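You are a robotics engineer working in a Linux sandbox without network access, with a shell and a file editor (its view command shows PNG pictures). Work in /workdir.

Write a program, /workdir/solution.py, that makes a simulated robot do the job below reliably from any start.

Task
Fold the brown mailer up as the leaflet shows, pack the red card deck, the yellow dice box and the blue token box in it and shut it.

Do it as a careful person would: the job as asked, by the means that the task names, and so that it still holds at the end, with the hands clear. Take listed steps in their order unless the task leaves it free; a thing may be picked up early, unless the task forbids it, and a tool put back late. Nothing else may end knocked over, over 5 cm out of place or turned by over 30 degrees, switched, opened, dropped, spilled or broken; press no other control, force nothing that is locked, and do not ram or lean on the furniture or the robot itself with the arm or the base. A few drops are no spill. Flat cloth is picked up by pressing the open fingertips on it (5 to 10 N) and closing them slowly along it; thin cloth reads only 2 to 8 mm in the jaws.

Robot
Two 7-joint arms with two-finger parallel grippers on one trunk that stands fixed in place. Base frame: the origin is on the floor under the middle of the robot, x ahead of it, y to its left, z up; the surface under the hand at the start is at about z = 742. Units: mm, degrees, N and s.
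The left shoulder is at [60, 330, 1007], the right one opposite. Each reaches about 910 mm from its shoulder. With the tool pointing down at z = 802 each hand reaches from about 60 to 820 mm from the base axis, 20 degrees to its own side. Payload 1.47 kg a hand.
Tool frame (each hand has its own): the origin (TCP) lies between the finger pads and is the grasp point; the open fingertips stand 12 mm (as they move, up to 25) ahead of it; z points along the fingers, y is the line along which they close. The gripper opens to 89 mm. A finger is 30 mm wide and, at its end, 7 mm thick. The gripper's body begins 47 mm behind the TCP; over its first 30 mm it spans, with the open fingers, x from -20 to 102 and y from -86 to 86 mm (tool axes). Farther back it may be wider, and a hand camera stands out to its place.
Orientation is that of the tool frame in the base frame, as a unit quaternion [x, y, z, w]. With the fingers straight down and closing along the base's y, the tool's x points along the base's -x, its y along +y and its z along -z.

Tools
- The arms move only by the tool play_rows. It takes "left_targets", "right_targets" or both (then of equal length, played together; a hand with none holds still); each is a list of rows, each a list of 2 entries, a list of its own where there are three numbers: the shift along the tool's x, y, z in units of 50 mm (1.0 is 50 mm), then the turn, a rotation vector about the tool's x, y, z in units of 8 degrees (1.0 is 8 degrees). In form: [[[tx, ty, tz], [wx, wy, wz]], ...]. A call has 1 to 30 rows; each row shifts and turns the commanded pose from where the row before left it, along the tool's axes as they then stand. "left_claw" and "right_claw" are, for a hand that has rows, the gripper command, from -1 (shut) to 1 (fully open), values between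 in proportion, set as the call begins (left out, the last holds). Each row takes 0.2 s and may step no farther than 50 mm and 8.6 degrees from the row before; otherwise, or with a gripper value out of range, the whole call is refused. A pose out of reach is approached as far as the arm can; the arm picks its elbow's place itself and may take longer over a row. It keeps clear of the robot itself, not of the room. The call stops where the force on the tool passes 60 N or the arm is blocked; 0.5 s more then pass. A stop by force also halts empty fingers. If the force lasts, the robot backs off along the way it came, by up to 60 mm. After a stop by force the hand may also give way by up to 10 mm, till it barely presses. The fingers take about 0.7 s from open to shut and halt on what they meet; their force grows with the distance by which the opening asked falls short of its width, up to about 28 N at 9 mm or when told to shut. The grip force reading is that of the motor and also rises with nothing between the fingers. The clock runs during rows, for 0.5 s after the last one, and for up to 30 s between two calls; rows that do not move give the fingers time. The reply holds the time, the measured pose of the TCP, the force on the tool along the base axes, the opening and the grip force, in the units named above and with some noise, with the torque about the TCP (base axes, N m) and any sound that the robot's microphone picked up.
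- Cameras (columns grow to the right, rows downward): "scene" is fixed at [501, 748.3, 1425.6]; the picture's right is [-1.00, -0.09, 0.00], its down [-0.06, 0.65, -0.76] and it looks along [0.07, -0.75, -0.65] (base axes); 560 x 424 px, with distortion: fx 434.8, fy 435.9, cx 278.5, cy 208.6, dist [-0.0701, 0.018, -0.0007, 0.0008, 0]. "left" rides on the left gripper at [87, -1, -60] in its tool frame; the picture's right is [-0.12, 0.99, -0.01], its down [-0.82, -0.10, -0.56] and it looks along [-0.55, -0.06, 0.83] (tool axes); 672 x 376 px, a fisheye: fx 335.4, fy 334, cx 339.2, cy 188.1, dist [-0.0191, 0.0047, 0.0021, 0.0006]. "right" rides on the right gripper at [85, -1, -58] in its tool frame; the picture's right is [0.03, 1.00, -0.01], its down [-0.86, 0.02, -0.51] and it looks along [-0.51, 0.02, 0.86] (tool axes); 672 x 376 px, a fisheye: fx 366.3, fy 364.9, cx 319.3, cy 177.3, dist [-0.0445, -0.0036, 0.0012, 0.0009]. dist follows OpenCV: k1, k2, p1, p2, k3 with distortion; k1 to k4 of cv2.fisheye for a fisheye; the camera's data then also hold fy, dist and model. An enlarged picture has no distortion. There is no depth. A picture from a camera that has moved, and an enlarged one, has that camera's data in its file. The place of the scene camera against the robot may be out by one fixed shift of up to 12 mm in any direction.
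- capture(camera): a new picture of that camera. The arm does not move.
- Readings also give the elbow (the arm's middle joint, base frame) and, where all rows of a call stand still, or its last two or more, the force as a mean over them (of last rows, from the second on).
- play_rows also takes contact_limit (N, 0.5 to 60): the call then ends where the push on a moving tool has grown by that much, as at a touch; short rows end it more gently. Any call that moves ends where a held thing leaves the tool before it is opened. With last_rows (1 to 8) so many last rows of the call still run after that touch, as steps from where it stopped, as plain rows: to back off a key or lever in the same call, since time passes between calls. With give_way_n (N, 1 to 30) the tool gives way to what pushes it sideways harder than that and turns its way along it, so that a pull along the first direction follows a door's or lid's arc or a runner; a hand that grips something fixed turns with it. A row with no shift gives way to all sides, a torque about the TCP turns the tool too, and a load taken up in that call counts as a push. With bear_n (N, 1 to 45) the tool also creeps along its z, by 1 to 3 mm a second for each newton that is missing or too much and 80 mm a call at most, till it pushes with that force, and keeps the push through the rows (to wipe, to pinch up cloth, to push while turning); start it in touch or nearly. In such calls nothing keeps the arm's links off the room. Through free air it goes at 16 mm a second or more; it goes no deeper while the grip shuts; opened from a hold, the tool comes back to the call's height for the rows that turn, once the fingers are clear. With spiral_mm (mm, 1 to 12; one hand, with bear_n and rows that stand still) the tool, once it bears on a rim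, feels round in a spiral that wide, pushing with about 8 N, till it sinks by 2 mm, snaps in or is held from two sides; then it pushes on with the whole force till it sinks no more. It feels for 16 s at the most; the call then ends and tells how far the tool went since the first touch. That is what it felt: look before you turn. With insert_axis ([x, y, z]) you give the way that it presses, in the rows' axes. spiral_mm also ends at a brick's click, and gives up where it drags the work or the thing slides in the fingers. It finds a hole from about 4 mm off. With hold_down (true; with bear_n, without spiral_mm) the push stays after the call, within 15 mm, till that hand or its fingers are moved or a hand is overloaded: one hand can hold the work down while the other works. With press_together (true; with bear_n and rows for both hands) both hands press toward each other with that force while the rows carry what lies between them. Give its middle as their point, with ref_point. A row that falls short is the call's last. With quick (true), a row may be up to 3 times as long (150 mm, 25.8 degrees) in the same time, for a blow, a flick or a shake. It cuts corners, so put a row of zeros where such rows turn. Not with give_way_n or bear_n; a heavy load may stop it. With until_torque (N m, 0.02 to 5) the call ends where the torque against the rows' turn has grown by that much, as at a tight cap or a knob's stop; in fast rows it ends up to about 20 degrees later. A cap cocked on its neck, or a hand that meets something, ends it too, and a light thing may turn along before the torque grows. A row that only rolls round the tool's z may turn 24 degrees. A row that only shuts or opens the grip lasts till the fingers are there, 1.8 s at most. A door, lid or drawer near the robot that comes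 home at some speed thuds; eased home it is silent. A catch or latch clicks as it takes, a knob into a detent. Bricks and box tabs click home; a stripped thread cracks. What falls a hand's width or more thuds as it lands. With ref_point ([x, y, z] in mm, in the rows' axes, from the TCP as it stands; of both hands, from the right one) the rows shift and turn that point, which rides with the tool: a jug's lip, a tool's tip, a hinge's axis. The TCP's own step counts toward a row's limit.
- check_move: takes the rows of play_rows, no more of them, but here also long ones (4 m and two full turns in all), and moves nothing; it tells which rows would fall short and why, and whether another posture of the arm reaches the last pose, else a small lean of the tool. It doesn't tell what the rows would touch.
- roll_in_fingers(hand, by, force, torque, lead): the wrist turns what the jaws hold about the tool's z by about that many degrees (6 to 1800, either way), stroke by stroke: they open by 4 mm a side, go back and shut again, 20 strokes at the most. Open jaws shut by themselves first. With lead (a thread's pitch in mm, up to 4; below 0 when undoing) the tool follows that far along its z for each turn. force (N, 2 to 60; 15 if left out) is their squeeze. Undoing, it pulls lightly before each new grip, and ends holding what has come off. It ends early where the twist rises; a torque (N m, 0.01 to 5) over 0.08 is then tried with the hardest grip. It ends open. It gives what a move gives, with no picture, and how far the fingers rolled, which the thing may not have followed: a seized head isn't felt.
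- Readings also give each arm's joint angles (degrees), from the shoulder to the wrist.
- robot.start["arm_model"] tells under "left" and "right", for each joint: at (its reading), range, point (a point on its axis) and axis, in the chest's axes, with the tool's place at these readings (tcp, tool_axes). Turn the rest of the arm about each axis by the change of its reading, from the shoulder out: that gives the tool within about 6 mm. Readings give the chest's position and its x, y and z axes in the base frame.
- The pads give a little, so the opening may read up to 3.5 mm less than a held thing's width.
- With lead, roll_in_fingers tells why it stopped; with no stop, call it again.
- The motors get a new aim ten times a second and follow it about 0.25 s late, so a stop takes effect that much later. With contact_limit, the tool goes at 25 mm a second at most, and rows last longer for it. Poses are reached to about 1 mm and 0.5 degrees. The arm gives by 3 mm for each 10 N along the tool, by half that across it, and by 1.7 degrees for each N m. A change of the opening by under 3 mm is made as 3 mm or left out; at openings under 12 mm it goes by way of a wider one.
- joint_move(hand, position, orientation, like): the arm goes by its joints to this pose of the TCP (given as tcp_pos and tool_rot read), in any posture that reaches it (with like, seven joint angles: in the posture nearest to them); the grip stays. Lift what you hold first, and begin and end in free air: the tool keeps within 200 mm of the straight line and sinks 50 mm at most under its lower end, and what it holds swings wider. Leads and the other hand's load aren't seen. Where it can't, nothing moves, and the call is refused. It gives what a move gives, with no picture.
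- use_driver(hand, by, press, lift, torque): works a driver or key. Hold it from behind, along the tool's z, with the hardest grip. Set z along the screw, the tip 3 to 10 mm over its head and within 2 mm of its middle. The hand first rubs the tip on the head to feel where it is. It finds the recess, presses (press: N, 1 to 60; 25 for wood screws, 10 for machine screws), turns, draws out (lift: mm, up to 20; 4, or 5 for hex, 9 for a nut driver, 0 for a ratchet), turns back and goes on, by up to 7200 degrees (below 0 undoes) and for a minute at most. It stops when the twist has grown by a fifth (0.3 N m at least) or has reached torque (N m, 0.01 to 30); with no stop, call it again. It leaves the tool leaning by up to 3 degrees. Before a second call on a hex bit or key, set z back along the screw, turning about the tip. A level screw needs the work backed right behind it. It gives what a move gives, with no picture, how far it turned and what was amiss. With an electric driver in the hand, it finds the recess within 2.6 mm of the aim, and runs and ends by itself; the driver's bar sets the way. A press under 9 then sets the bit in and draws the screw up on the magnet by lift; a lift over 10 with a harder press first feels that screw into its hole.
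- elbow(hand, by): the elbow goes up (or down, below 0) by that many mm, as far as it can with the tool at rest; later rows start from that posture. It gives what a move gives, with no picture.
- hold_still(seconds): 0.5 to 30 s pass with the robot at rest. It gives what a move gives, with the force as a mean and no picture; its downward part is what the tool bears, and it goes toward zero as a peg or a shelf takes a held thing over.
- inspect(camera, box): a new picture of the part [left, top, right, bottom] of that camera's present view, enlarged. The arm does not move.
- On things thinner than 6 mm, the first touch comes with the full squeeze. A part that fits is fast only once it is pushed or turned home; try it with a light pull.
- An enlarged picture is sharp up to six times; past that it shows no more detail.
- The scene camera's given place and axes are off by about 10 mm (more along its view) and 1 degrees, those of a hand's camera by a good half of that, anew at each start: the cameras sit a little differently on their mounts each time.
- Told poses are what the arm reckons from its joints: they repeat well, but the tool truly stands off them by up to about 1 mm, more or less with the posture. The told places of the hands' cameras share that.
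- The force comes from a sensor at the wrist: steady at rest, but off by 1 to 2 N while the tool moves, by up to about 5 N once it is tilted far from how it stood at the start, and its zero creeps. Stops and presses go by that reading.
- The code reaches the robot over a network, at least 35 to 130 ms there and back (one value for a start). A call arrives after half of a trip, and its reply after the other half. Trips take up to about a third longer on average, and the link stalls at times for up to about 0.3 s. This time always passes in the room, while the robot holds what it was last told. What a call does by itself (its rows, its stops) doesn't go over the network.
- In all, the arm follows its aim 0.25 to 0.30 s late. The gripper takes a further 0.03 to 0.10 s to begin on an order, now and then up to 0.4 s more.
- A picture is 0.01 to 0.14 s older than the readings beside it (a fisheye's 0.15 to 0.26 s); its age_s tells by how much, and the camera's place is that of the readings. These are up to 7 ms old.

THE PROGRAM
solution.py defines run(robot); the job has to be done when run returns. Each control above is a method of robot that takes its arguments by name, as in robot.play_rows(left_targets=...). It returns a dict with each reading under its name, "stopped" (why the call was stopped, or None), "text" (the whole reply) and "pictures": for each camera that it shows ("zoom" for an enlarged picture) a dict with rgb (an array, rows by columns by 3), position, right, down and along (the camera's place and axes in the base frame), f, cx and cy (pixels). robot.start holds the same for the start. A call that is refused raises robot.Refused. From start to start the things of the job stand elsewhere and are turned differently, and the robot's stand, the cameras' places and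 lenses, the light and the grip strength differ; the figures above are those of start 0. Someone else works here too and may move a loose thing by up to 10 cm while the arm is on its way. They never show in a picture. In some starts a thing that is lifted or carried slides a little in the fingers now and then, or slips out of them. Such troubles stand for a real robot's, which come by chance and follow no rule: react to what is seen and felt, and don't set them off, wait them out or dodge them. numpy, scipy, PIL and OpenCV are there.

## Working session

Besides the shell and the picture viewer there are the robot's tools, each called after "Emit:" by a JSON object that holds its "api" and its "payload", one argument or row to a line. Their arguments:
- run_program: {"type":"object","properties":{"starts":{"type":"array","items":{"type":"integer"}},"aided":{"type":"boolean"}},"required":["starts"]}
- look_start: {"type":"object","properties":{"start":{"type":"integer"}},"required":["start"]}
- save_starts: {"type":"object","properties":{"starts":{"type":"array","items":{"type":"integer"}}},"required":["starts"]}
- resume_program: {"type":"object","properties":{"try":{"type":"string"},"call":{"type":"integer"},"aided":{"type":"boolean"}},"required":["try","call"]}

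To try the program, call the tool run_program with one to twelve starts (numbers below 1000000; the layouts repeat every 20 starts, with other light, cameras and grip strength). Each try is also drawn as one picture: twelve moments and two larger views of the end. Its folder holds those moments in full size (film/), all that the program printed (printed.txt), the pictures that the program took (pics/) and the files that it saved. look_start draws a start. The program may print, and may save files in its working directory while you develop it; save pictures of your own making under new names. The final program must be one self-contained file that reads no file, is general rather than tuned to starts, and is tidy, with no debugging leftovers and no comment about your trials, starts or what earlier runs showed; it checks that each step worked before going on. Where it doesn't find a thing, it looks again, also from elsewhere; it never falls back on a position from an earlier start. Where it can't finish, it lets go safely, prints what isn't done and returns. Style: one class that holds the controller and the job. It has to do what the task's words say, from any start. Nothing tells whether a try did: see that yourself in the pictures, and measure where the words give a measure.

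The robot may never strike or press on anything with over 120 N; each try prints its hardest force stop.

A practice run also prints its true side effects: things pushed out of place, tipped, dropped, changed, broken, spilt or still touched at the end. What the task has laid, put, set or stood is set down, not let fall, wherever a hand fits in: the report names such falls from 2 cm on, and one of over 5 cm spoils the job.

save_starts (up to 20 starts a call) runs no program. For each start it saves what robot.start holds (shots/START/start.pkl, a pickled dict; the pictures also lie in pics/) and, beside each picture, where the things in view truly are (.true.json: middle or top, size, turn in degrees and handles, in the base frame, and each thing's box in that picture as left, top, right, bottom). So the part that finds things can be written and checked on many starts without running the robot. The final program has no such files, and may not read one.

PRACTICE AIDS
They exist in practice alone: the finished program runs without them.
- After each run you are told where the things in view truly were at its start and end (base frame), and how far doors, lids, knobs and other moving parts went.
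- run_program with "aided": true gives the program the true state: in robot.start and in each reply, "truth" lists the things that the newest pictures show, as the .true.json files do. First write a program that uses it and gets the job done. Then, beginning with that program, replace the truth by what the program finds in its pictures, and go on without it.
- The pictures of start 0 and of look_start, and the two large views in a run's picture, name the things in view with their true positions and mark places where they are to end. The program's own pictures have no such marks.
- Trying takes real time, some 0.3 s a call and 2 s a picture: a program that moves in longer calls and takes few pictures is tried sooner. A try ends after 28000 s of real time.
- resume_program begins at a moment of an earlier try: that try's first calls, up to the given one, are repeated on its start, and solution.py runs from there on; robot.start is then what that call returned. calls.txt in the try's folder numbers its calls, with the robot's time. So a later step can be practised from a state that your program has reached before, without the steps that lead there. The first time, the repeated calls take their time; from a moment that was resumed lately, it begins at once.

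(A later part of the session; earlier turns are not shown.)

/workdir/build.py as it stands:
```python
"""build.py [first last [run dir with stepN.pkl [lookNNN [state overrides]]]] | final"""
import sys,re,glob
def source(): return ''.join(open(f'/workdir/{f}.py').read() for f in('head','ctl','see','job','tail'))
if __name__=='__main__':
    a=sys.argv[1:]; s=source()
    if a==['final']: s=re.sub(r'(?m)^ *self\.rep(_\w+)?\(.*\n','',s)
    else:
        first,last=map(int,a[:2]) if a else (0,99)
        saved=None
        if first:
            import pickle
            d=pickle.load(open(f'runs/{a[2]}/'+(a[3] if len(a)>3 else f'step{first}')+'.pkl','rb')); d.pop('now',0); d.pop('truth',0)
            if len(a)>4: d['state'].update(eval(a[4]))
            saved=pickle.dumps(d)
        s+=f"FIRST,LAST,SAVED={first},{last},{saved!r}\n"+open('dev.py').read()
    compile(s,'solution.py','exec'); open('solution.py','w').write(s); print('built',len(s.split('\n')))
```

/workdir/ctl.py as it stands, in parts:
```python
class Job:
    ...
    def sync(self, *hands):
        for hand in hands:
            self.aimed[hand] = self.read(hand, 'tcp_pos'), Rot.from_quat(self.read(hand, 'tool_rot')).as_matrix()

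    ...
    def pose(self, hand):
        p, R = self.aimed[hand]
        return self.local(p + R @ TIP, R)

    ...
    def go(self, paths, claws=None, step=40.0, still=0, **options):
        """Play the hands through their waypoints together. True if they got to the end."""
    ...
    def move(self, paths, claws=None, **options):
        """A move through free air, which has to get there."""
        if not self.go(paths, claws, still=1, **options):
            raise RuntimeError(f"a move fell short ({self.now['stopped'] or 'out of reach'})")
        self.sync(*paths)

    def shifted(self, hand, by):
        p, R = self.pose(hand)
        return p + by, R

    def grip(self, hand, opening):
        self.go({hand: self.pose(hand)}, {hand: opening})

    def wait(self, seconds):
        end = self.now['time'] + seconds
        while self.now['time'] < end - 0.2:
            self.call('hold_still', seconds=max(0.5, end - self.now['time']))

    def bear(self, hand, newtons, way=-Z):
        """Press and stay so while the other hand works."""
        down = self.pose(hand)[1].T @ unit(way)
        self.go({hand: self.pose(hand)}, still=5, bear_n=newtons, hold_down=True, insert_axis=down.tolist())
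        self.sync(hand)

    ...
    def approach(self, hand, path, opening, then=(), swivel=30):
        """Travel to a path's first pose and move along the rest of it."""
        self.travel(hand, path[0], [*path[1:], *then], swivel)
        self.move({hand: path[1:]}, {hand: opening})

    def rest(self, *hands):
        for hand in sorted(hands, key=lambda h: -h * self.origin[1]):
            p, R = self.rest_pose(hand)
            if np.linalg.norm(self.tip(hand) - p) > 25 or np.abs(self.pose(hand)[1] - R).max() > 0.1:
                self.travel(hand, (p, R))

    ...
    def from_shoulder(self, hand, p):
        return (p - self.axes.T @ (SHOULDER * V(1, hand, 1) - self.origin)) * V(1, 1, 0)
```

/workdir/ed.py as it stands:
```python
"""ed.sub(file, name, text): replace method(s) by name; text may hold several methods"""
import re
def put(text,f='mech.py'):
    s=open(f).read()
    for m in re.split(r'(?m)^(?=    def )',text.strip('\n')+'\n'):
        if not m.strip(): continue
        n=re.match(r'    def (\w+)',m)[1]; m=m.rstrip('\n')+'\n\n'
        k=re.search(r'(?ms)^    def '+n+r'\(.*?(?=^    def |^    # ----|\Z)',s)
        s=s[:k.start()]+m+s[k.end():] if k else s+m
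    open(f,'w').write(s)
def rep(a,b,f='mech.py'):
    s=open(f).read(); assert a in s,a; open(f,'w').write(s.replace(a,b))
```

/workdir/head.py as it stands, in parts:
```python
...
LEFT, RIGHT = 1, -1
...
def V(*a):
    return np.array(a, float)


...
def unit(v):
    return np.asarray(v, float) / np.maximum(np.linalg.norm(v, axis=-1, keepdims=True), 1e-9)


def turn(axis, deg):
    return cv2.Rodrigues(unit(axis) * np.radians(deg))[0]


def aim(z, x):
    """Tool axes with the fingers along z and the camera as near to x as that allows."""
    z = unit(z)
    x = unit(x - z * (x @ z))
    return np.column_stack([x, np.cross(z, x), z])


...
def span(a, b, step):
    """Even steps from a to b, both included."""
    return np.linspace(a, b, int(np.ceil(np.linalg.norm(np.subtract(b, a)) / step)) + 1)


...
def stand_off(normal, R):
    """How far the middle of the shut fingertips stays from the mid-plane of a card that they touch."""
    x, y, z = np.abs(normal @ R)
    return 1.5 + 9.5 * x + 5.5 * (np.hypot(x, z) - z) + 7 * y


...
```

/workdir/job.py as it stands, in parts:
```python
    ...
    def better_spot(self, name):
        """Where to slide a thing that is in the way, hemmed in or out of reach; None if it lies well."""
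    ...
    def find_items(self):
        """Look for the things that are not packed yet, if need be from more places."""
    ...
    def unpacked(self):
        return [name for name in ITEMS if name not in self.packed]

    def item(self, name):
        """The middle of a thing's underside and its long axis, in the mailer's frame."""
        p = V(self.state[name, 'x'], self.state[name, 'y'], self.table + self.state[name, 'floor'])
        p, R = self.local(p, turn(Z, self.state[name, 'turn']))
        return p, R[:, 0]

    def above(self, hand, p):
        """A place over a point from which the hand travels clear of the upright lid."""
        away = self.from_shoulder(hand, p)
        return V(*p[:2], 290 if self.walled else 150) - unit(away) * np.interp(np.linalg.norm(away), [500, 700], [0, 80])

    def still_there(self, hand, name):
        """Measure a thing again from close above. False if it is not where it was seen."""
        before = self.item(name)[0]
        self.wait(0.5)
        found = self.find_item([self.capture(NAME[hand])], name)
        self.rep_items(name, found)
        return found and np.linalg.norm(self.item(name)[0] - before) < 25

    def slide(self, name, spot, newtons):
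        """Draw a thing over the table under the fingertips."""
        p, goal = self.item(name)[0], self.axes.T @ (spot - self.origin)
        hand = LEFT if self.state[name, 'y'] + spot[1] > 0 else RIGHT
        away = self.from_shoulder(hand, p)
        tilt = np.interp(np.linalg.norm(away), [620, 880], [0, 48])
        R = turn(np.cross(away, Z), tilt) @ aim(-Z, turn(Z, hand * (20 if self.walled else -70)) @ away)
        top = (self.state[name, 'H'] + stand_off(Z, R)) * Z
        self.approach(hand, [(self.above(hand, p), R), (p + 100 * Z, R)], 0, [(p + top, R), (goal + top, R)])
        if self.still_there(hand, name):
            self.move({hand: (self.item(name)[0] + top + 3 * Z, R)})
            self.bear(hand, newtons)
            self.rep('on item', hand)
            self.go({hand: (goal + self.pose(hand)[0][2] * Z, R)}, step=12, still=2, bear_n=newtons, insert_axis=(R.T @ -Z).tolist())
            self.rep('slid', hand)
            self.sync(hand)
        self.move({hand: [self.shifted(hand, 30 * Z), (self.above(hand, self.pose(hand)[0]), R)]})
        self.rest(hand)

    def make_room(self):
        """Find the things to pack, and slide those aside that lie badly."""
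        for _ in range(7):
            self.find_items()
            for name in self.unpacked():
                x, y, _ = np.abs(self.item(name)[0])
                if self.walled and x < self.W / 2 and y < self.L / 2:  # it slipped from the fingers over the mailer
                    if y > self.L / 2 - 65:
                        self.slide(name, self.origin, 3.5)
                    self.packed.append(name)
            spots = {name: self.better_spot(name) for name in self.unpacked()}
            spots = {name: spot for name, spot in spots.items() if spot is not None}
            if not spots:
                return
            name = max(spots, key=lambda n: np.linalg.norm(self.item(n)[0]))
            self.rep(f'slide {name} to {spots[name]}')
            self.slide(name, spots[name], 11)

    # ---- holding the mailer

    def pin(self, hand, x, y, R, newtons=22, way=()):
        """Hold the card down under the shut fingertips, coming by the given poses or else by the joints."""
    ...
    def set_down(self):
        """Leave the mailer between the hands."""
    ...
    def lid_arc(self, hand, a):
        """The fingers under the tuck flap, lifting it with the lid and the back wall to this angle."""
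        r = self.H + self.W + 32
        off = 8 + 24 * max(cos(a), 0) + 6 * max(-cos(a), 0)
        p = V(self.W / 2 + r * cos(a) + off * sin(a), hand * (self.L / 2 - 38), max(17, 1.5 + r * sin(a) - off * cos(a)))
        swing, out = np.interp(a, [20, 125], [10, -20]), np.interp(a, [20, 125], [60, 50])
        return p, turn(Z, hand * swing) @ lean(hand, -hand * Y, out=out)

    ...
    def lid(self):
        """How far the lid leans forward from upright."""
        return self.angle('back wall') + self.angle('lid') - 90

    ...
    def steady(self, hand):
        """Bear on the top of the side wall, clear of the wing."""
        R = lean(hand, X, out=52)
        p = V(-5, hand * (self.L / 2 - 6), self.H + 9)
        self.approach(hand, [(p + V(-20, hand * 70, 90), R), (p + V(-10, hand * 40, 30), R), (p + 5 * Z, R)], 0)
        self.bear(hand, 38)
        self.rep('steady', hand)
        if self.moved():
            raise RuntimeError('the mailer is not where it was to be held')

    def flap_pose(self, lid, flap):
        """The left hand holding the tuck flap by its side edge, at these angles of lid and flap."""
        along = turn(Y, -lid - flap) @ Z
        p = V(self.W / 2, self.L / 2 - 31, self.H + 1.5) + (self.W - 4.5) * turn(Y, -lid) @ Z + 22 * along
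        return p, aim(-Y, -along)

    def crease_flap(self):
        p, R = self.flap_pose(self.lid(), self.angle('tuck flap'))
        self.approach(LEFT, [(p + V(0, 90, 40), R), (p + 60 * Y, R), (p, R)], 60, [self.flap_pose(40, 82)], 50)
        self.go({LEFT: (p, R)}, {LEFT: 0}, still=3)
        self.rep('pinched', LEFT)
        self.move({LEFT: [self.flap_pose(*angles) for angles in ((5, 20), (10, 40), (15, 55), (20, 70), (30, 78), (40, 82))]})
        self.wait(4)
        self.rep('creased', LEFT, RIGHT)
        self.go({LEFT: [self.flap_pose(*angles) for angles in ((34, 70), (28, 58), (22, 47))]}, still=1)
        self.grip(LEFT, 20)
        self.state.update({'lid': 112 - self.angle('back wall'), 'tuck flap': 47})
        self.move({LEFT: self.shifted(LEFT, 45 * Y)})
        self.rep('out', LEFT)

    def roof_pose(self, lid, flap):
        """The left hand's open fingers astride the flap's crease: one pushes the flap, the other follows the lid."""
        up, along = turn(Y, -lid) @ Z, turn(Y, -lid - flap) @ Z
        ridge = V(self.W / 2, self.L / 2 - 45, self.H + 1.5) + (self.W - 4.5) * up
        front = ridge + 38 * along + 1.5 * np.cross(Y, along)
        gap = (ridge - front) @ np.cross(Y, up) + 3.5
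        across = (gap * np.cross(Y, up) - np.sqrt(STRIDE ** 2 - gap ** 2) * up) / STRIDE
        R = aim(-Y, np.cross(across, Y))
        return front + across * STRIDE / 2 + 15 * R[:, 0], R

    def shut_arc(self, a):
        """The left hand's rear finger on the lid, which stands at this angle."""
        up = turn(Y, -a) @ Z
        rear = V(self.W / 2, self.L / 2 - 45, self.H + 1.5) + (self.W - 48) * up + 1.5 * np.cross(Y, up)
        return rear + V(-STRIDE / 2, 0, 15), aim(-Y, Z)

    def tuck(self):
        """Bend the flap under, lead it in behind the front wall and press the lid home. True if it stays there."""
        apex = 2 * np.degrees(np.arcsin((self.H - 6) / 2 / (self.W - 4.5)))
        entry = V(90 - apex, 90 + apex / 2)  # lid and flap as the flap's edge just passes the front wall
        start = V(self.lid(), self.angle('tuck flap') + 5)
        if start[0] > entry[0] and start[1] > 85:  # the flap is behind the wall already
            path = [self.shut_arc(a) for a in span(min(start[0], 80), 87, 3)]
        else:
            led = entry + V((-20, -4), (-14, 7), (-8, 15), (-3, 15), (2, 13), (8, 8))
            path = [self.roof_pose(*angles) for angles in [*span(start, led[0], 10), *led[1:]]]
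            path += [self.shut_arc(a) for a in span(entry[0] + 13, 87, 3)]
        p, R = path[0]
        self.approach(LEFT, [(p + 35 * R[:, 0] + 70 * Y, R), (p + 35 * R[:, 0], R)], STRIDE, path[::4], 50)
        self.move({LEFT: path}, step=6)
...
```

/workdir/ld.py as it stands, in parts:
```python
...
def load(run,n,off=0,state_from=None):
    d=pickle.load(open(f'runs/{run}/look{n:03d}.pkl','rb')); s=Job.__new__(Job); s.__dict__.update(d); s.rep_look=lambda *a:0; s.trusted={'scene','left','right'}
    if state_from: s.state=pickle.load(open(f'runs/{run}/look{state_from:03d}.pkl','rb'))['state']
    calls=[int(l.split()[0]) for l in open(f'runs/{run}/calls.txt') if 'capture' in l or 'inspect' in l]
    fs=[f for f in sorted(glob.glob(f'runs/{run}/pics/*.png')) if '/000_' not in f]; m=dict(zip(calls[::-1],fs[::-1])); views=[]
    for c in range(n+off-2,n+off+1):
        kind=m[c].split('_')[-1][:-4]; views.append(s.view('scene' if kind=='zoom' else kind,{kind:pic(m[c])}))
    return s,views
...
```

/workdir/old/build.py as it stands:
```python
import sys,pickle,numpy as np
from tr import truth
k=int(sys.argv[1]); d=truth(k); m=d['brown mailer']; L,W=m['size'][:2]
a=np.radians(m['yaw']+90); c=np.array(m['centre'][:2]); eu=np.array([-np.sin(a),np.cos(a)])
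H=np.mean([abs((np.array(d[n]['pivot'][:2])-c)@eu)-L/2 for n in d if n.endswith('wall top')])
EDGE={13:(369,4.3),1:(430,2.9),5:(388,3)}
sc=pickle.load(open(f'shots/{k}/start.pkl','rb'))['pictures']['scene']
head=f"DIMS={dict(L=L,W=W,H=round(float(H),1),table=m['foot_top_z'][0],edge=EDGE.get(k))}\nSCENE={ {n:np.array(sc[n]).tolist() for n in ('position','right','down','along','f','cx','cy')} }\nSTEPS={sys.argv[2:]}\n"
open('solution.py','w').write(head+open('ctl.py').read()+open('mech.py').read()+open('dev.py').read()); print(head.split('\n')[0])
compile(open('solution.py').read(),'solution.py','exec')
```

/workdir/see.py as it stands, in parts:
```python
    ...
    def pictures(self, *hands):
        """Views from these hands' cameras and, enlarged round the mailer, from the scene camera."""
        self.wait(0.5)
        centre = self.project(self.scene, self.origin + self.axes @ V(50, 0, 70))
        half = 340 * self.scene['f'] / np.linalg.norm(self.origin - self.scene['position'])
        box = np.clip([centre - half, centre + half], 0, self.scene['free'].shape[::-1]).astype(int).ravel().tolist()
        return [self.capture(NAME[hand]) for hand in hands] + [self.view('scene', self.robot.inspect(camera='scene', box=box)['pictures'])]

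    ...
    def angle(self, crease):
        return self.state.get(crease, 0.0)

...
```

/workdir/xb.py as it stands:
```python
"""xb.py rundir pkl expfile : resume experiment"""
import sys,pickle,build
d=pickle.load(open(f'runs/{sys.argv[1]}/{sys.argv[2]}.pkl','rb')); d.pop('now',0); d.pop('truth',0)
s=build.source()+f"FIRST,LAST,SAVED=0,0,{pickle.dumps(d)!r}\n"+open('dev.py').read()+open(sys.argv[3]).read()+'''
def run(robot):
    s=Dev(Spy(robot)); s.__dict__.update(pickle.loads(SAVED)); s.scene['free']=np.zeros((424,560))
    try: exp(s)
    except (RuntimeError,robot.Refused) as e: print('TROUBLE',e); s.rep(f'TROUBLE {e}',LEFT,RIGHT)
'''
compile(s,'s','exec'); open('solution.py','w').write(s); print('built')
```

```bash
cd /workdir && ls shots | head -30 | tr '\n' ' '; python3 - <<'E'
import json,glob,numpy as np
for s in range(20):
    seen={}
    for f in glob.glob(f'shots/{s}/pics/*.true.json'):
        d=json.load(open(f)); d=d if isinstance(d,list) else d.get('things',d)
        for t in d:
            if t['name'] in('red card deck','yellow dice box','blue token box'): seen[t['name'][:3]]=t['centre']
    print(s,{k:(int(v[0]),int(v[1]),int(np.hypot(v[0]-60,abs(v[1])-330))) for k,v in seen.items()})
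E
./lg 061_start19 1 2 | grep "slid\|on item" | head -12 | cut -c1-90; sed -n 1,200p mock.py
```

```text
0 1 10 11 12 13 14 15 16 17 18 19 2 3 4 5 6 7 8 9 0 {'red': (476, 301, 417), 'yel': (572, -310, 512), 'blu': (754, -122, 724)}
1 {'red': (639, 283, 580), 'yel': (715, -290, 656), 'blu': (616, -442, 567)}
2 {'red': (647, -353, 587), 'yel': (644, -247, 589), 'blu': (672, 356, 612)}
3 {'red': (626, -414, 572), 'yel': (468, -482, 435), 'blu': (826, 52, 814)}
4 {'red': (473, -225, 426), 'yel': (685, -250, 630), 'blu': (714, 395, 657)}
5 {'red': (696, 382, 638), 'yel': (654, -205, 607), 'blu': (506, -250, 453)}
6 {'red': (525, -533, 507), 'yel': (788, 15, 793), 'blu': (556, -422, 504)}
7 {'red': (607, -235, 555), 'yel': (624, 408, 569), 'blu': (774, -74, 758)}
8 {'red': (682, 248, 627), 'yel': (418, -390, 362), 'blu': (605, -364, 546)}
9 {'red': (672, 263, 615), 'yel': (515, -329, 455), 'blu': (707, -283, 648)}
10 {'red': (624, 282, 566), 'yel': (506, -480, 470), 'blu': (625, -348, 565)}
11 {'red': (704, 298, 644), 'yel': (849, -301, 789), 'blu': (671, -403, 615)}
12 {'red': (728, -399, 671), 'yel': (525, 363, 466), 'blu': (638, -293, 579)}
13 {'red': (532, -316, 472), 'yel': (571, 452, 525), 'blu': (725, -213, 675)}
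14 {'red': (676, 393, 619), 'yel': (473, -287, 415), 'blu': (684, -297, 624)}
15 {'red': (657, -430, 605), 'yel': (475, -411, 422), 'blu': (766, 222, 714)}
16 {'red': (664, 124, 638), 'yel': (532, -520, 508), 'blu': (397, -498, 376)}
17 {'red': (739, 499, 699), 'yel': (832, 37, 825), 'blu': (657, -134, 628)}
18 {'red': (704, 424, 650), 'yel': (573, -216, 525), 'blu': (714, -284, 655)}
19 {'red': (524, -528, 504), 'yel': (637, 132, 610), 'blu': (623, -437, 573)}
[34 50s] slide yellow dice box to [730. 75. 731.7] M=[0.9 -0.8 1.3] 0 t0
[40 60s] on item l:[187.6 357.9 14.1] f[-1.2 0.6 4.5] o0 M=[0.9 -0.8 1.3] 0 t0
[41 61s] slid l:[213.7 337.6 14.4] f[-0.7 0.4 3.1] o0 M=[0.9 -0.8 1.3] 0 t0
[48 66s] slide yellow dice box to [730. 75. 731.7] M=[0.9 -0.9 1.3] 0 t0
[54 75s] on item l:[208.9 341.9 14.4] f[-0.8 0.5 4.5] o0 M=[0.9 -0.9 1.3] 0 t0
[55 77s] slid l:[274.7 292. 14.5] f[-2.2 1.4 7.2] o0 M=[0.9 -0.9 1.3] 0 t0
[62 82s] slide yellow dice box to [730. 75. 731.7] M=[0.9 -0.9 1.3] 0 t0
[68 92s] on item l:[257.1 305.8 16.4] f[-0.9 0.5 4.1] o0 M=[0.9 -0.9 1.3] 0 t0
[69 93s] slid l:[275.3 293.1 16.2] f[-2.3 1.7 7.9] o0 M=[0.9 -0.9 1.3] 0 t0
[76 98s] slide red card deck to [515. -565. 731.7] M=[0.9 -0.9 1.3] 0 t0
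[82 108s] on item r:[23. -291.7 14.5] f[-2.2 0.6 4.9] o0 M=[0.9 -0.9 1.3] 0 t0
[83 110s] slid r:[11.8 -327. 14.7] f[0.5 2.7 7. ] o0 M=[0.9 -0.9 1.3] 0 t0
"""Kinematic mock over the layouts: python3 mock.py "range(20)" [threshold scale]"""
import pickle,sys,inspect,build
from kin import Arm
from t1 import truth,trueH
exec(build.source())
np.set_printoptions(precision=0,suppress=True,linewidth=200)
EDG=pickle.load(open('edges.pkl','rb')); C,B=130,270
DIS={0:[(525,-495,C),(675,-525,B)],1:[(816,370,B),(675,-615,C)],2:[(750,600,C),(660,-540,B)],3:[(945,240,B),(540,-750,B),(411,-677,C)],4:[(810,-470,B),(714,-470,B),(457,-413,C)],5:[(750,660,B),(585,-510,B)],6:[(990,120,C),(570,-760,B)],7:[(615,615,B)],8:[(675,-650,B),(585,-660,B),(397,-588,B)],9:[(576,480,C),(810,-510,B)],10:[(900,-700,C)],11:[(816,486,C),(825,-534,C),(615,-600,B),(516,-600,B)],12:[(600,570,B),(675,-591,C)],13:[(1000,-400,C)],14:[(720,630,B),(750,-570,B)],15:[(840,444,B)],16:[(690,-690,B),(465,-744,B)],17:[(604,-327,C)],18:[(870,-444,C)],19:[(684,294,C),(810,195,C)]}
def seg(a,b,r0,r1,d=30): return span((*a,r0),(*b,r1),d)
def gap(A,B): return (np.linalg.norm(A[:,None,:3]-B[None,:,:3],axis=2)-A[:,None,3]-B[None,:,3]).min()
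GB={}
def swivel(h,P):
    u=unit(P[4]-P[1]); up=unit(Z-u*u[2]); e=P[3]-P[1]
    return np.degrees(np.arctan2(e@np.cross(up,u)*(1 if h=='left' else -1),e@up))
def card_gap(job,S):
    P=(S[:,:3]-job.origin)@job.axes; best=(1e3,'')
    for name,(c,n) in folded(job.state).items():
        if c[:,2].max()<8: continue
        e=np.roll(c,-1,0)-c; d=P[:,None]-c; t=((d*e).sum(2)/(e*e).sum(1)).clip(0,1); edge=np.linalg.norm(d-t[...,None]*e,axis=2).min(1)
        w=(d*np.cross(n,e)).sum(2); ins=(w>=0).all(1)|(w<=0).all(1); g=np.where(ins,np.abs(d[:,0]@n),edge)-S[:,3]-1.5; best=min(best,(g.min(),f'{name} r{S[g.argmin(),3]:.0f}'))
    return best
class Mock:
    class Refused(Exception): pass
    def __init__(s,k):
        st=pickle.load(open(f'shots/{k}/start.pkl','rb')); s.k=k; s.A={h:Arm(st['arm_model'][h]) for h in('left','right')}
        s.q={h:a.q0.copy() for h,a in s.A.items()}; s.g={h:89. for h in s.A}; s.t=0; s.log={}; s.cmd={h:a.fk(a.q0)[:2] for h,a in s.A.items()}; s.start=dict(s.reply(),arm_model=st['arm_model']); s.S={}
    def reply(s):
        r={'stopped':None,'text':'heard: click','time':s.t,'chest position':[0,0,1007]}
        for h,(p,R) in s.cmd.items(): r.update({h+'_tcp_pos':p,h+'_tool_rot':Rot.from_matrix(R).as_quat(),h+'_contact_force':np.random.randn(3)*9,h+'_opening':s.g[h]+3,h+'_joint angles':s.q[h],h+'_elbow':s.A[h].fk(s.q[h])[2][3]})
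        return r
    def spheres(s,h):
        p,R,P,A=s.A[h].fk(s.q[h]); g=round(s.g[h]); G=GB.setdefault(g,gripper_balls(g)) if g not in GB else GB[g]; G=np.hstack([G[:,:3]@R.T+p,G[:,3:]])
        k=P[4]+A[4]*240*np.sign((P[3]-P[4])@A[4])
        return np.vstack([G,seg(P[3],k,55,45),seg(k,P[4],42,45),seg(P[4],P[6]-R[:,2]*((P[6]-P[4])@R[:,2]),50,45)]),P
    def check(s,err,kind):
        j=s.job; f=sys._getframe(2); names=[]
        while f.f_code.co_name in('call','go','move','travel','rest','grip','bear','elbow','approach'): names.append(f.f_code.co_name); f=f.f_back
        where=(s.step,f.f_lineno-OFF,f.f_code.co_name+'.'+names[-1])
        def note(key,v,info=''): s.log[where+(key,)]=min(s.log.get(where+(key,),(1e3,'')),(round(float(v)),info))
        for h in s.A:
            if h in err or h not in s.S: s.S[h]=s.spheres(h)
        big=lambda a:a[a[:,3]>4.9]
        note('arms',gap(big(s.S['left'][0]),big(s.S['right'][0]))-15)
        for h in err:
            q=s.q[h]; a,P=s.S[h]; c=h[0].upper(); m=np.minimum(q-s.A[h].lim[:,0],s.A[h].lim[:,1]-q)
            note(c+'J4',163-q[3]); note(c+'err',3-err[h]*300); note(c+'lim',m.min()-6,f'J{m.argmin()+1}')
            note(c+'body',min((np.hypot(np.maximum(a[:,0]-162,0),np.maximum(np.abs(a[:,2]-725)-15,0))-a[:,3]).min(),gap(np.vstack([big(a[:-20]),a[-5:]]),np.vstack([seg(P[0]-[0,0,260],P[0],60,60),seg(P[0],P[2],55,50)])))-20)
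            note(c+'tab',(a[a[:,3]>8.5,2]-a[a[:,3]>8.5,3]).min()-j.table-8)
            note(c+'wall',min((a[:,1]-a[:,3]).min(),P[2][1]-48)-min(-605,j.home[1]-600)-25)
            note(c+'dis',min((np.hypot(np.maximum(np.hypot(a[:,0]-x,a[:,1]-y)-50,0),np.maximum(a[:,2]-j.table-z,0))-a[:,3]).min() for x,y,z in DIS[s.k])-20)
            lo=a[a[:,2]-a[:,3]<j.table+150]
            if len(lo): note('stray',np.max([r-np.hypot(lo[:,0]-x,lo[:,1]-y)-lo[:,3] for x,y,r in j.discs],0).min())
            p_,_,_,A_=s.A[h].fk(q)
            if kind=='rows': note(c+'sing',150*np.linalg.svd(np.vstack([np.cross(A_,p_-P).T/300,A_.T]),compute_uv=False)[-1]-12,f'{q}')
            if kind=='joint': g=card_gap(j,a); note(c+'card',g[0]-20,g[1])
            elif ('move' in names or f.f_code.co_name in('lay_in','slide','lower')) and j.holder!={'L':1,'R':-1}[c]: g=card_gap(j,a[a[:,3]>5.5]); note(c+'card',g[0]-3,g[1])
    def play_rows(s,**k):
        hs=[h for h in s.A if h+'_targets' in k]
        for h in hs:
            if h+'_claw' in k: s.g[h]=(k[h+'_claw']+1)*44.5
        for i in range(len(k[hs[0]+'_targets'])):
            err={}
            for h in hs:
                t,w=map(np.array,k[h+'_targets'][i]); p,R=s.cmd[h]
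                assert np.linalg.norm(t)<=1.0001 and np.linalg.norm(w)*8<=8.6,(t,w)
                s.cmd[h]=(p+R@t*50,R@Rot.from_rotvec(w*8,degrees=True).as_matrix())
                if np.abs([t,w]).max()>1e-4: s.q[h],err[h]=s.A[h].ik(s.q[h],*s.cmd[h])
            s.t+=.2
            if err: s.check(err,'rows')
        s.t+=.6; return s.reply()
    def joint_move(s,hand,position,orientation,like):
        s.cmd[hand]=(V(*position),Rot.from_quat(orientation).as_matrix()); q,e=s.A[hand].ik(like,*s.cmd[hand],n=60); s.t+=1+np.abs(q-s.q[hand]).max()/40
        for s.q[hand] in np.linspace(s.q[hand],q,9)[1:]: s.check({hand:e},'joint')
        return s.reply()
    def elbow(s,hand,by):
        a=s.A[hand]; z0=a.fk(s.q[hand])[2][3][2]
        for i in range(200):
            p,R,P,A=a.fk(s.q[hand]); d=z0+by-P[3][2]
            if abs(d)<3: break
            n=np.linalg.svd(np.vstack([np.cross(A,p-P).T/300,A.T]))[2][-1]; dz=a.fk(s.q[hand]+n)[2][3][2]-P[3][2]
            s.q[hand],e=a.ik(s.q[hand]+n*np.sign(dz*d)*1.5,*s.cmd[hand])
        s.t+=2; return s.reply()
    def hold_still(s,seconds): s.t+=seconds; return s.reply()
OFF=sum(len(open(f+'.py').readlines()) for f in('head','ctl','see'))
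class M(Job):
    def survey(s):
        T=truth(s.robot.k); m=T[MAILER]; s.state.update(x=m['centre'][0],y=m['centre'][1],turn=m['yaw']+90,table=m['centre'][2]-1.5,L=m['size'][0],W=m['size'][1],H=trueH(T)); s.home=s.origin; s.edge=EDG[s.robot.k]; s.slid=[]; s.discs=[(*s.home[:2],450)]+[(*T[n]['centre'][:2],135) for n in ITEMS]
        for n in ITEMS: s.state.update({(n,i):v for i,v in zip([*PLACE,'floor',*'LWH'],[*T[n]['centre'][:2],T[n]['yaw'],0,*T[n]['size']])})
        s.go({h:s.pose(h) for h in NAME},dict.fromkeys(NAME,0)); s.rest(1,-1)
    def look(s,*a,**k): s.robot.t+=2
    def find_items(s): s.robot.t+=3
    def rep(s,*a): pass
    rep_items=capture=pictures=rep
    def fit(s,*a): return 0
    def still_there(s,*a): return True
    def moved(s): return False
    def slide(s,name,spot,n):
        s.slid.append(f"{name[:3]}{V(s.state[name,'x'],s.state[name,'y'])}>{spot[:2]}@{s.robot.step}"); Job.slide(s,name,spot,n); s.state[name,'x'],s.state[name,'y']=spot[:2]
def one(k):
    r=Mock(k); s=r.job=M(r)
    for i,(what,step) in enumerate(s.steps()):
        r.step=' '.join(what.split()[2:4])
        if i<=LAST:
            try: step()
            except RuntimeError as e: print(k,what,e)
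    return k,r.log,r.t,s.slid
if __name__=='__main__':
    from multiprocessing import Pool
    LAST=int(sys.argv[2]) if len(sys.argv)>2 else 99; out={}
    for k,log,t,slid in Pool(2).map(one,eval(sys.argv[1])):
        if len(sys.argv)>3: print(k,round(t),*slid)
        for w,v in log.items():
            if v[0]<0: out.setdefault(w[1:],[]).append((v[0],k,v[1]))
    for w in sorted(out):
        v=sorted(out[w]); ks=list(dict.fromkeys(k for _,k,_ in v)); print(*w,v[0][0],v[0][2],f'n={len(ks)}',ks[:6])
```

```bash
cd /workdir && python3 - <<'E'
from ed import *
put('''
    def slide(self, name, spot, newtons):
        """Draw a thing over the table under the fingertips or, with no force to bear on it, push it from behind."""
        (p, along), goal = self.item(name), self.axes.T @ (spot - self.origin)
        hand, way = LEFT if self.state[name, 'y'] + spot[1] > 0 else RIGHT, unit(goal - p)
        half, slant = V(self.state[name, 'L'], self.state[name, 'W']) / 2, np.abs([way @ along, np.cross(way, along)[2]])
        behind = way * (0 if newtons else half @ slant + 28)
        away = self.from_shoulder(hand, p - behind)
        tilt = np.interp(np.linalg.norm(away), [620, 880], [0, 48])
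        R = turn(np.cross(away, Z), tilt) @ aim(-Z, turn(Z, hand * (20 if self.walled else -70)) @ away)
        up = ((self.state[name, 'H'] if newtons else 4) + stand_off(Z, R)) * Z
        self.approach(hand, [(self.above(hand, p), R), (p + 100 * Z, R)], 0, [(p - behind + up, R), (goal + up, R)])
        if self.still_there(hand, name):
            p = self.item(name)[0] - behind + up
            if newtons:
                self.move({hand: (p + 3 * Z, R)})
                self.bear(hand, newtons)
                self.rep('on item', hand)
                self.go({hand: (goal + self.pose(hand)[0][2] * Z, R)}, step=12, still=2, bear_n=newtons, insert_axis=(R.T @ -Z).tolist())
            elif self.go({hand: [(p + 35 * Z, R), (p, R)]}, step=10, contact_limit=6):
                self.rep('behind', hand)
                self.go({hand: (goal - way * (10 + 1 / (slant / half).max()) + up, R)}, step=10, contact_limit=12)
            self.rep('slid', hand)
            self.sync(hand)
        self.move({hand: [self.shifted(hand, 30 * Z), (self.above(hand, self.pose(hand)[0]), R)]})
        self.rest(hand)

    def make_room(self):
        """Find the things to pack, and slide those aside that lie badly."""
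        drawn = {}
        for _ in range(10):
            self.find_items()
            for name in self.unpacked():
                x, y, _ = np.abs(self.item(name)[0])
                if self.walled and x < self.W / 2 and y < self.L / 2:  # it slipped from the fingers over the mailer
                    if y > self.L / 2 - 65:
                        self.slide(name, self.origin, 3.5)
                    self.packed.append(name)
            spots = {name: self.better_spot(name) for name in self.unpacked()}
            spots = {name: spot for name, spot in spots.items() if spot is not None}
            if not spots:
                return
            name = max(spots, key=lambda n: np.linalg.norm(self.item(n)[0]))
            self.rep(f'slide {name} to {spots[name]}')
            slippery = name in drawn and np.linalg.norm(drawn[name] - spots[name]) < 15
            self.slide(name, spots[name], 0 if slippery else 11)
            drawn[name] = spots[name]
''','job.py')
E
cat > x1.py <<'E'
def exp(s):
    s.steady(RIGHT)
    p, R = s.flap_pose(s.lid(), s.angle('tuck flap'))
    s.approach(LEFT, [(p + V(0, 90, 40), R), (p + 60 * Y, R), (p, R)], 44, [s.flap_pose(0, 30)], 50)
    s.rep('at',LEFT)
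    s.go({LEFT: (p, R)}, {LEFT: 0}, still=3)
    s.rep('pinched', LEFT)
    s.move({LEFT:[s.flap_pose(*a) for a in span(V(s.lid(), s.angle('tuck flap')),V(0,42),10)]})
    s.rep('back', LEFT)
    s.wait(4)
    s.rep('back', LEFT)
    s.move({LEFT:[s.flap_pose(*a) for a in span(V(0,42),V(20,42),10)]})
    s.grip(LEFT,60)
    s.rep('open',LEFT)
    s.move({LEFT: s.shifted(LEFT, 45 * Y)})
    s.wait(2); s.pictures(LEFT)
    s.rep('out', LEFT)
E
python3 xb.py 066_start32 look482 x1.py
```

```text
built
```

Emit:
{"api": "resume_program", "payload": {
  "try": "066_start32",
  "call": 482,
  "aided": true
}}

```text
start 32: the program ran to its end; ended at 770 s after 19 calls; force stops 0; side effects: order right side is still touched; order right roll is still touched; picture: runs/081_start32/film.png
truly, at the start (base frame, mm): brown mailer middle [555.0, -46.0, 748.0], turned -107.0 degrees; red card deck middle [728.0, -399.0, 754.0], turned -27.0 degrees; brown mailer inside top [558.0, -47.0, 749.0], turned -107.0 degrees; yellow dice box middle [525.0, 363.0, 754.0], turned -9.0 degrees; blue token box middle [638.0, -293.0, 754.0], turned -155.0 degrees; brown mailer left front ear middle [505.0, 96.0, 748.0], turned to -0.0 degrees (shut 90.0, open 0.0); brown mailer right inner wall middle [494.0, -246.0, 748.0], turned to 0.0 degrees (shut 90.0, open 0.0); brown mailer front wall middle [469.0, -20.0, 748.0], turned to 0.0 degrees (shut 90.0, open 0.0); brown mailer right wall top middle [505.0, -211.0, 748.0], turned to 0.0 degrees (shut 90.0, open 0.0); brown mailer right front ear middle [435.0, -137.0, 748.0], turned to -0.0 degrees (shut 90.0, open 0.0); brown mailer right outer wall middle [516.0, -175.0, 748.0], turned to -0.0 degrees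 (shut 90.0, open 0.0); brown mailer left outer wall middle [594.0, 83.0, 748.0], turned to -0.0 degrees (shut 90.0, open 0.0); brown mailer left wall top middle [604.0, 119.0, 748.0], turned to 0.0 degrees (shut 90.0, open 0.0); brown mailer right back ear middle [604.0, -188.0, 748.0], turned to 0.0 degrees (shut 90.0, open 0.0); brown mailer left inner wall middle [615.0, 154.0, 748.0], turned to 0.0 degrees (shut 90.0, open 0.0); brown mailer left back ear middle [674.0, 45.0, 748.0], turned to 0.0 degrees (shut 90.0, open 0.0)
truly, at the end (base frame, mm): brown mailer middle [499.0, -44.0, 748.0], turned -92.0 degrees; red card deck middle [505.0, -45.0, 757.0], turned -2.0 degrees; yellow dice box middle [506.0, -45.0, 772.0], turned 178.0 degrees; blue token box middle [506.0, -46.0, 787.0], turned -2.0 degrees; brown mailer right wall top middle [496.0, -140.0, 816.0], turned to 84.7 degrees (shut 90.0, open 0.0); brown mailer right lid wing middle [509.0, -131.0, 856.0], turned to 94.7 degrees (shut 90.0, open 0.0); brown mailer right outer wall middle [496.0, -144.0, 782.0], turned to 90.4 degrees (shut 90.0, open 0.0); brown mailer right inner wall middle [496.0, -137.0, 783.0], turned to 94.6 degrees (shut 90.0, open 0.0); brown mailer right back ear middle [527.0, -142.0, 781.0], turned to 90.0 degrees (shut 90.0, open 0.0); brown mailer left lid wing middle [514.0, 46.0, 856.0], turned to 87.4 degrees (shut 90.0, open 0.0); brown mailer left wall top middle [502.0, 53.0, 816.0], turned to 85.6 degrees (shut 90.0, open 0.0); brown mailer lid middle [534.0, -45.0, 866.0], turned to 23.5 degrees (shut 90.0, open 0.0); brown mailer front wall middle [444.0, -43.0, 782.0], turned to 90.6 degrees (shut 90.0, open 0.0); brown mailer back wall middle [554.0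, -46.0, 782.0], turned to 89.2 degrees (shut 90.0, open 0.0); brown mailer tuck flap middle [486.0, -44.0, 929.0], turned to 39.9 degrees (shut 90.0, open 0.0); brown mailer left outer wall middle [502.0, 56.0, 782.0], turned to 89.6 degrees (shut 90.0, open 0.0)
truly, parts that move: brown mailer left front ear turns from 90 (shut) to 0 (open) degrees: -0 at the start, -0 to -0 on the way, -0 at the end; brown mailer right inner wall turns from 90 (shut) to 0 (open) degrees: 0 at the start, 0 to 94.6 on the way, 94.6 at the end; brown mailer front wall turns from 90 (shut) to 0 (open) degrees: 0 at the start, 0 to 90.6 on the way, 90.6 at the end; brown mailer right wall top turns from 90 (shut) to 0 (open) degrees: 0 at the start, 0 to 84.7 on the way, 84.7 at the end; brown mailer right front ear turns from 90 (shut) to 0 (open) degrees: -0 at the start, -0 to -0 on the way, -0 at the end; brown mailer right outer wall turns from 90 (shut) to 0 (open) degrees: -0 at the start, -0 to 90.4 on the way, 90.4 at the end; brown mailer left outer wall turns from 90 (shut) to 0 (open) degrees: -0 at the start, -0 to 89.6 on the way, 89.6 at the end; brown mailer left wall top turns from 90 (shut) to 0 (open) degrees: 0 at the start, 0 to 85.6 on the way, 85.6 at the end
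```

```bash
cd /workdir && cut -c1-200 runs/081_start32/log.txt | sed 's/  */ /g' | head -20
```

```text
[3 745s] steady r:[ -2.6 -92.1 73.1] f[-5.1 -0.7 23.1] o0 LLW=97 LWT=86 L=53 RLW=95 RWT=85 TF=42 M=[2.9 0.7 1.6] -0 t0
[7 746s] LOOK 0.97 [496.6 -43.2 -1.4] err[-1.4 1.8 0.6] L=55 TF=40 LWT=90(86) LLW=90(97) RWT=90(85) RLW=90(95)
[9 750s] at l:[-53.4 69.4 129.7] f[-0.6 -0.4 0.1] o44 LLW=97 LWT=86 L=53 RLW=95 RWT=85 TF=42 M=[ 1.4 -1.8 1.6] -1 t0
[10 752s] pinched l:[-53.2 68.7 129.8] f[-0.3 -0.7 0.6] o3 LLW=97 LWT=86 L=54 RLW=95 RWT=85 TF=39 M=[ 1.4 -0.8 1.6] -1 t0
[11 755s] back l:[ 40. 68.7 193.1] f[-2.1 -1.5 2. ] o3 LLW=97 LWT=86 L=4 RLW=95 RWT=85 TF=40 M=[ 2.4 -0.8 1.6] -1 t0
[12 760s] back l:[ 39.9 68.8 193.1] f[-1.6 -1.2 2.6] o3 LLW=97 LWT=86 L=4 RLW=95 RWT=85 TF=40 M=[ 2.4 -0.8 1.6] -1 t0
[14 764s] open l:[ -0.3 69.2 179.6] f[-0.8 -0.6 0.3] o60 LLW=97 LWT=86 L=23 RLW=95 RWT=85 TF=40 M=[ 2.4 -0.8 1.6] -1 t0
[19 770s] out l:[ -0.6 114.2 179.3] f[-0.7 -0.5 0. ] o60 LIW=94 LLW=87 LWT=86 L=24 RIW=95 RLW=95 RWT=85 TF=40 M=[ 2.4 -0.8 1.6] -1 t0
```

```bash
cd /workdir && python3 - <<'E'
from ed import *
put('''
    def crease_flap(self):
        """Pinch the tuck flap and break its crease and the lid's. A lid that has sunk too far is bent back first."""
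        start = V(self.lid(), self.angle('tuck flap'))
        p, R = self.flap_pose(*start)
        self.approach(LEFT, [(p + V(0, 90, 40), R), (p + 60 * Y, R), (p, R)], 60 if start[1] < 25 else 44,
                      [self.flap_pose(0, 20), self.flap_pose(40, 82)], 50)
        self.go({LEFT: (p, R)}, {LEFT: 0}, still=3)
        self.rep('pinched', LEFT)
        if start[0] > 28:
            self.move({LEFT: [self.flap_pose(*angles) for angles in span(start, (0, 40), 10)]})
            self.wait(4)
        bend = ((5, 20), (10, 40), (15, 55), (20, 70), (30, 78), (40, 82))
        self.move({LEFT: [self.flap_pose(lid, flap) for lid, flap in bend if flap > min(start[1], 50)]})
        self.wait(4)
        self.rep('creased', LEFT, RIGHT)
        self.go({LEFT: [self.flap_pose(*angles) for angles in ((34, 70), (28, 58), (22, 47))]}, still=1)
        self.grip(LEFT, 20)
        self.state.update({'lid': 112 - self.angle('back wall'), 'tuck flap': 47})
        self.move({LEFT: self.shifted(LEFT, 45 * Y)})
        self.rep('out', LEFT)

    def shut(self):
        if self.lid() < 15:
            self.set_down()
        for _ in range(2):
            self.steady(RIGHT)
            if self.lid() < 56 or self.angle('tuck flap') < 80:
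                self.crease_flap()
            if self.tuck():
                return
        raise RuntimeError('the lid does not stay shut')
''','job.py')
rep('''        self.bear(hand, 38)
''','''        self.bear(hand, 38)
        self.wait(2)
''','job.py')
rep("if start[0] > entry[0] and start[1] > 85:  # the flap is behind the wall already","if start[0] > 45:  # the flap is behind the wall already",'job.py')
E
tail -15 job.py; python3 build.py 13 13 066_start32 look482
```

```text
        self.rest(LEFT, RIGHT)
        self.look('lid', 'tuck flap', other={'lid': 48, 'tuck flap': 62})
        return flush and self.lid() > 76  # the outline does not show the last degrees

    def shut(self):
        if self.lid() < 15:
            self.set_down()
        for _ in range(2):
            self.steady(RIGHT)
            if self.lid() < 56 or self.angle('tuck flap') < 80:
                self.crease_flap()
            if self.tuck():
                return
        raise RuntimeError('the lid does not stay shut')

built 1630
```

Emit:
{"api": "resume_program", "payload": {
  "try": "066_start32",
  "call": 482,
  "aided": true
}}

```text
start 32: the program ran to its end; ended at 1034 s after 145 calls; force stops 0; side effects: none; picture: runs/082_start32/film.png
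truly, at the start (base frame, mm): brown mailer middle [555.0, -46.0, 748.0], turned -107.0 degrees; red card deck middle [728.0, -399.0, 754.0], turned -27.0 degrees; brown mailer inside top [558.0, -47.0, 749.0], turned -107.0 degrees; yellow dice box middle [525.0, 363.0, 754.0], turned -9.0 degrees; blue token box middle [638.0, -293.0, 754.0], turned -155.0 degrees; brown mailer left front ear middle [505.0, 96.0, 748.0], turned to -0.0 degrees (shut 90.0, open 0.0); brown mailer right inner wall middle [494.0, -246.0, 748.0], turned to 0.0 degrees (shut 90.0, open 0.0); brown mailer front wall middle [469.0, -20.0, 748.0], turned to 0.0 degrees (shut 90.0, open 0.0); brown mailer right wall top middle [505.0, -211.0, 748.0], turned to 0.0 degrees (shut 90.0, open 0.0); brown mailer right front ear middle [435.0, -137.0, 748.0], turned to -0.0 degrees (shut 90.0, open 0.0); brown mailer right outer wall middle [516.0, -175.0, 748.0], turned to -0.0 degrees (shut 90.0, open 0.0); brown mailer left outer wall middle [594.0, 83.0, 748.0], turned to -0.0 degrees (shut 90.0, open 0.0); brown mailer left wall top middle [604.0, 119.0, 748.0], turned to 0.0 degrees (shut 90.0, open 0.0); brown mailer right back ear middle [604.0, -188.0, 748.0], turned to 0.0 degrees (shut 90.0, open 0.0); brown mailer left inner wall middle [615.0, 154.0, 748.0], turned to 0.0 degrees (shut 90.0, open 0.0); brown mailer left back ear middle [674.0, 45.0, 748.0], turned to 0.0 degrees (shut 90.0, open 0.0)
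truly, at the end (base frame, mm): brown mailer right wall top middle [494.0, -160.0, 816.0], turned to 85.1 degrees (shut 90.0, open 0.0); brown mailer left wall top middle [523.0, 32.0, 816.0], turned to 85.6 degrees (shut 90.0, open 0.0); brown mailer right lid wing middle [496.0, -150.0, 792.0], turned to 94.6 degrees (shut 90.0, open 0.0); brown mailer right outer wall middle [494.0, -163.0, 782.0], turned to 89.6 degrees (shut 90.0, open 0.0); brown mailer right inner wall middle [495.0, -156.0, 783.0], turned to 94.3 degrees (shut 90.0, open 0.0); brown mailer left lid wing middle [521.0, 21.0, 792.0], turned to 97.0 degrees (shut 90.0, open 0.0); brown mailer left outer wall middle [523.0, 35.0, 782.0], turned to 89.6 degrees (shut 90.0, open 0.0); brown mailer left inner wall middle [522.0, 28.0, 783.0], turned to 93.8 degrees (shut 90.0, open 0.0); brown mailer lid middle [509.0, -64.0, 817.0], turned to 88.1 degrees (shut 90.0, open 0.0); brown mailer tuck flap middle [456.0, -56.0, 787.0], turned to 91.5 degrees (shut 90.0, open 0.0); brown mailer front wall middle [453.0, -56.0, 782.0], turned to 89.2 degrees (shut 90.0, open 0.0); brown mailer back wall middle [562.0, -72.0, 782.0], turned to 91.1 degrees (shut 90.0, open 0.0)
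truly, parts that move: brown mailer left front ear turns from 90 (shut) to 0 (open) degrees: -0 at the start, -0 to -0 on the way, -0 at the end; brown mailer right inner wall turns from 90 (shut) to 0 (open) degrees: 0 at the start, 0 to 94.3 on the way, 94.3 at the end; brown mailer front wall turns from 90 (shut) to 0 (open) degrees: 0 at the start, 0 to 91.1 on the way, 89.2 at the end; brown mailer right wall top turns from 90 (shut) to 0 (open) degrees: 0 at the start, 0 to 85.1 on the way, 85.1 at the end; brown mailer right front ear turns from 90 (shut) to 0 (open) degrees: -0 at the start, -0 to -0 on the way, -0 at the end; brown mailer right outer wall turns from 90 (shut) to 0 (open) degrees: -0 at the start, -0 to 90.4 on the way, 89.6 at the end; brown mailer left outer wall turns from 90 (shut) to 0 (open) degrees: -0 at the start, -0 to 90.4 on the way, 89.6 at the end; brown mailer left wall top turns from 90 (shut) to 0 (open) degrees: 0 at the start, 0 to 85.6 on the way, 85.6 at the end
cpu 6
```

```bash
cd /workdir && cut -c1-220 runs/082_start32/log.txt | sed 's/  */ /g' | head -24
```

```text
== 13 shutting the lid after call 0
[4 747s] steady r:[ -3.1 -91.9 73. ] f[-7.9 -2. 38.5] o0 LLW=97 LWT=86 L=53 RLW=95 RWT=85 TF=42 M=[2.9 1.7 1.6] 1 t0
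[8 748s] LOOK 0.98 [496.6 -43.5 -1.3] err[-1.4 0.5 -0.3] L=55 TF=40 LWT=90(86) LLW=90(97) RWT=90(85) RLW=90(95)
[11 755s] pinched l:[-52.3 69.8 129.4] f[-0.6 -0.3 0.6] o3 LLW=97 LWT=86 L=54 RLW=95 RWT=85 TF=40 M=[ 1.4 -0.5 1.6] 0 t0
[15 771s] creased l:[-30.7 70. 138.7] f[-1.6 -0.9 -2.1] o3 r:[ -4.7 -93.8 72.8] f[-5.6 -0.9 37.4] o0 LLW=97 LWT=86 L=43 RLW=95 RWT=85 TF=79 M=[ 2.4 -0.5 1.6] -1 t0
[18 776s] out l:[ -4.6 113.6 176. ] f[-1.2 -0.5 0.6] o20 LLW=97 LWT=86 L=24 RLW=95 RWT=85 TF=45 M=[ 3.4 -0.5 1.6] -1 t0
[22 789s] 87 l:[-34.8 55.2 90.5] f[-0.4 -0.8 2.2] o56 r:[ -2.4 -93.9 73.1] f[-2.5 -0.1 38.4] o0 LLW=97 LWT=86 L=86 RLW=95 RWT=85 TF=52 M=[ 8.4 -1.4 1.6] -3 t0
[24 796s] pressed l:[-35.3 55.8 88.2] f[-1.7 3.2 15.9] o56 r:[ -2.4 -93.9 73.1] f[-1.9 0.1 37.9] o0 LLW=97 LWT=86 L=87 RLW=95 RWT=85 TF=37 M=[ 8.4 -1.4 1.6] -3 t0
[26 798s] flush True l:[-34.9 55.2 90.6] f[-2.1 -0.9 2.3] o56 LLW=97 LWT=86 L=86 RLW=95 RWT=85 TF=41 M=[ 8.4 -1.4 1.6] -3 t0
[34 809s] LOOK 0.91 [499.1 -50.1 -4.3] err[-1.9 -0.1 -0.3] L=55 TF=42 LWT=90(86) LLW=90(97) RWT=90(85) RLW=90(95)
[38 819s] steady r:[ -3.4 -92.4 73. ] f[-7.7 -2.2 39.3] o0 LLW=97 LWT=86 L=53 RLW=95 RWT=85 TF=43 M=[2.8 1.3 1.6] 0 t0
[42 820s] LOOK 0.95 [500.9 -48.2 -3.7] err[-1.1 0.8 0.3] L=55 TF=41 LWT=90(86) LLW=90(97) RWT=90(85) RLW=90(95)
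[45 826s] pinched l:[-52.6 69.4 128.8] f[-2.3 0.8 1.9] o3 LLW=97 LWT=86 L=55 RLW=95 RWT=85 TF=41 M=[ 1.1 -0.8 1.6] -0 t0
[49 842s] creased l:[-31.7 69.5 138.2] f[-1. -0.2 -0.4] o3 r:[ -5.6 -94.3 73.1] f[-6.4 -1.5 38.3] o0 LLW=97 LWT=86 L=42 RLW=95 RWT=85 TF=80 M=[ 2.1 -0.7 1.6] -0 t0
[52 848s] out l:[ -4.8 112.8 175.5] f[-0.9 -0.5 0.7] o20 LLW=97 LWT=86 L=24 RLW=95 RWT=85 TF=45 M=[ 2.1 -0.7 1.6] -0 t0
[56 861s] 87 l:[-34.6 55.7 90.3] f[-0.3 0.1 3.6] o56 r:[ -2.9 -94.7 73. ] f[-1.8 -0.1 36.1] o0 LLW=97 LWT=86 L=86 RLW=95 RWT=85 TF=52 M=[ 8.2 -1.3 1.6] -2 t0
[58 868s] pressed l:[-34.8 55.8 88.4] f[-2. 3.4 15.1] o56 r:[ -2.9 -94.7 73. ] f[-1.3 0.1 35.6] o0 LLW=97 LWT=86 L=87 RLW=95 RWT=85 TF=38 M=[ 8.2 -1.3 1.6] -2 t0
[60 870s] flush True l:[-35.6 55. 90.3] f[-1.2 -0.5 2.2] o56 LLW=97 LWT=86 L=86 RLW=95 RWT=85 TF=42 M=[ 8.2 -1.3 1.6] -2 t0
[68 880s] LOOK 0.97 [504.8 -52.4 -6.3] err[-1.2 -0.4 -0.3] L=55 TF=42 LWT=90(86) LLW=90(97) RWT=90(85) RLW=90(95)
Traceback (most recent call last):
 File "solution.py", line 1554, in attempt
 return step()
 File "solution.py", line 1518, in shut
 raise RuntimeError('the lid does not stay shut')
```

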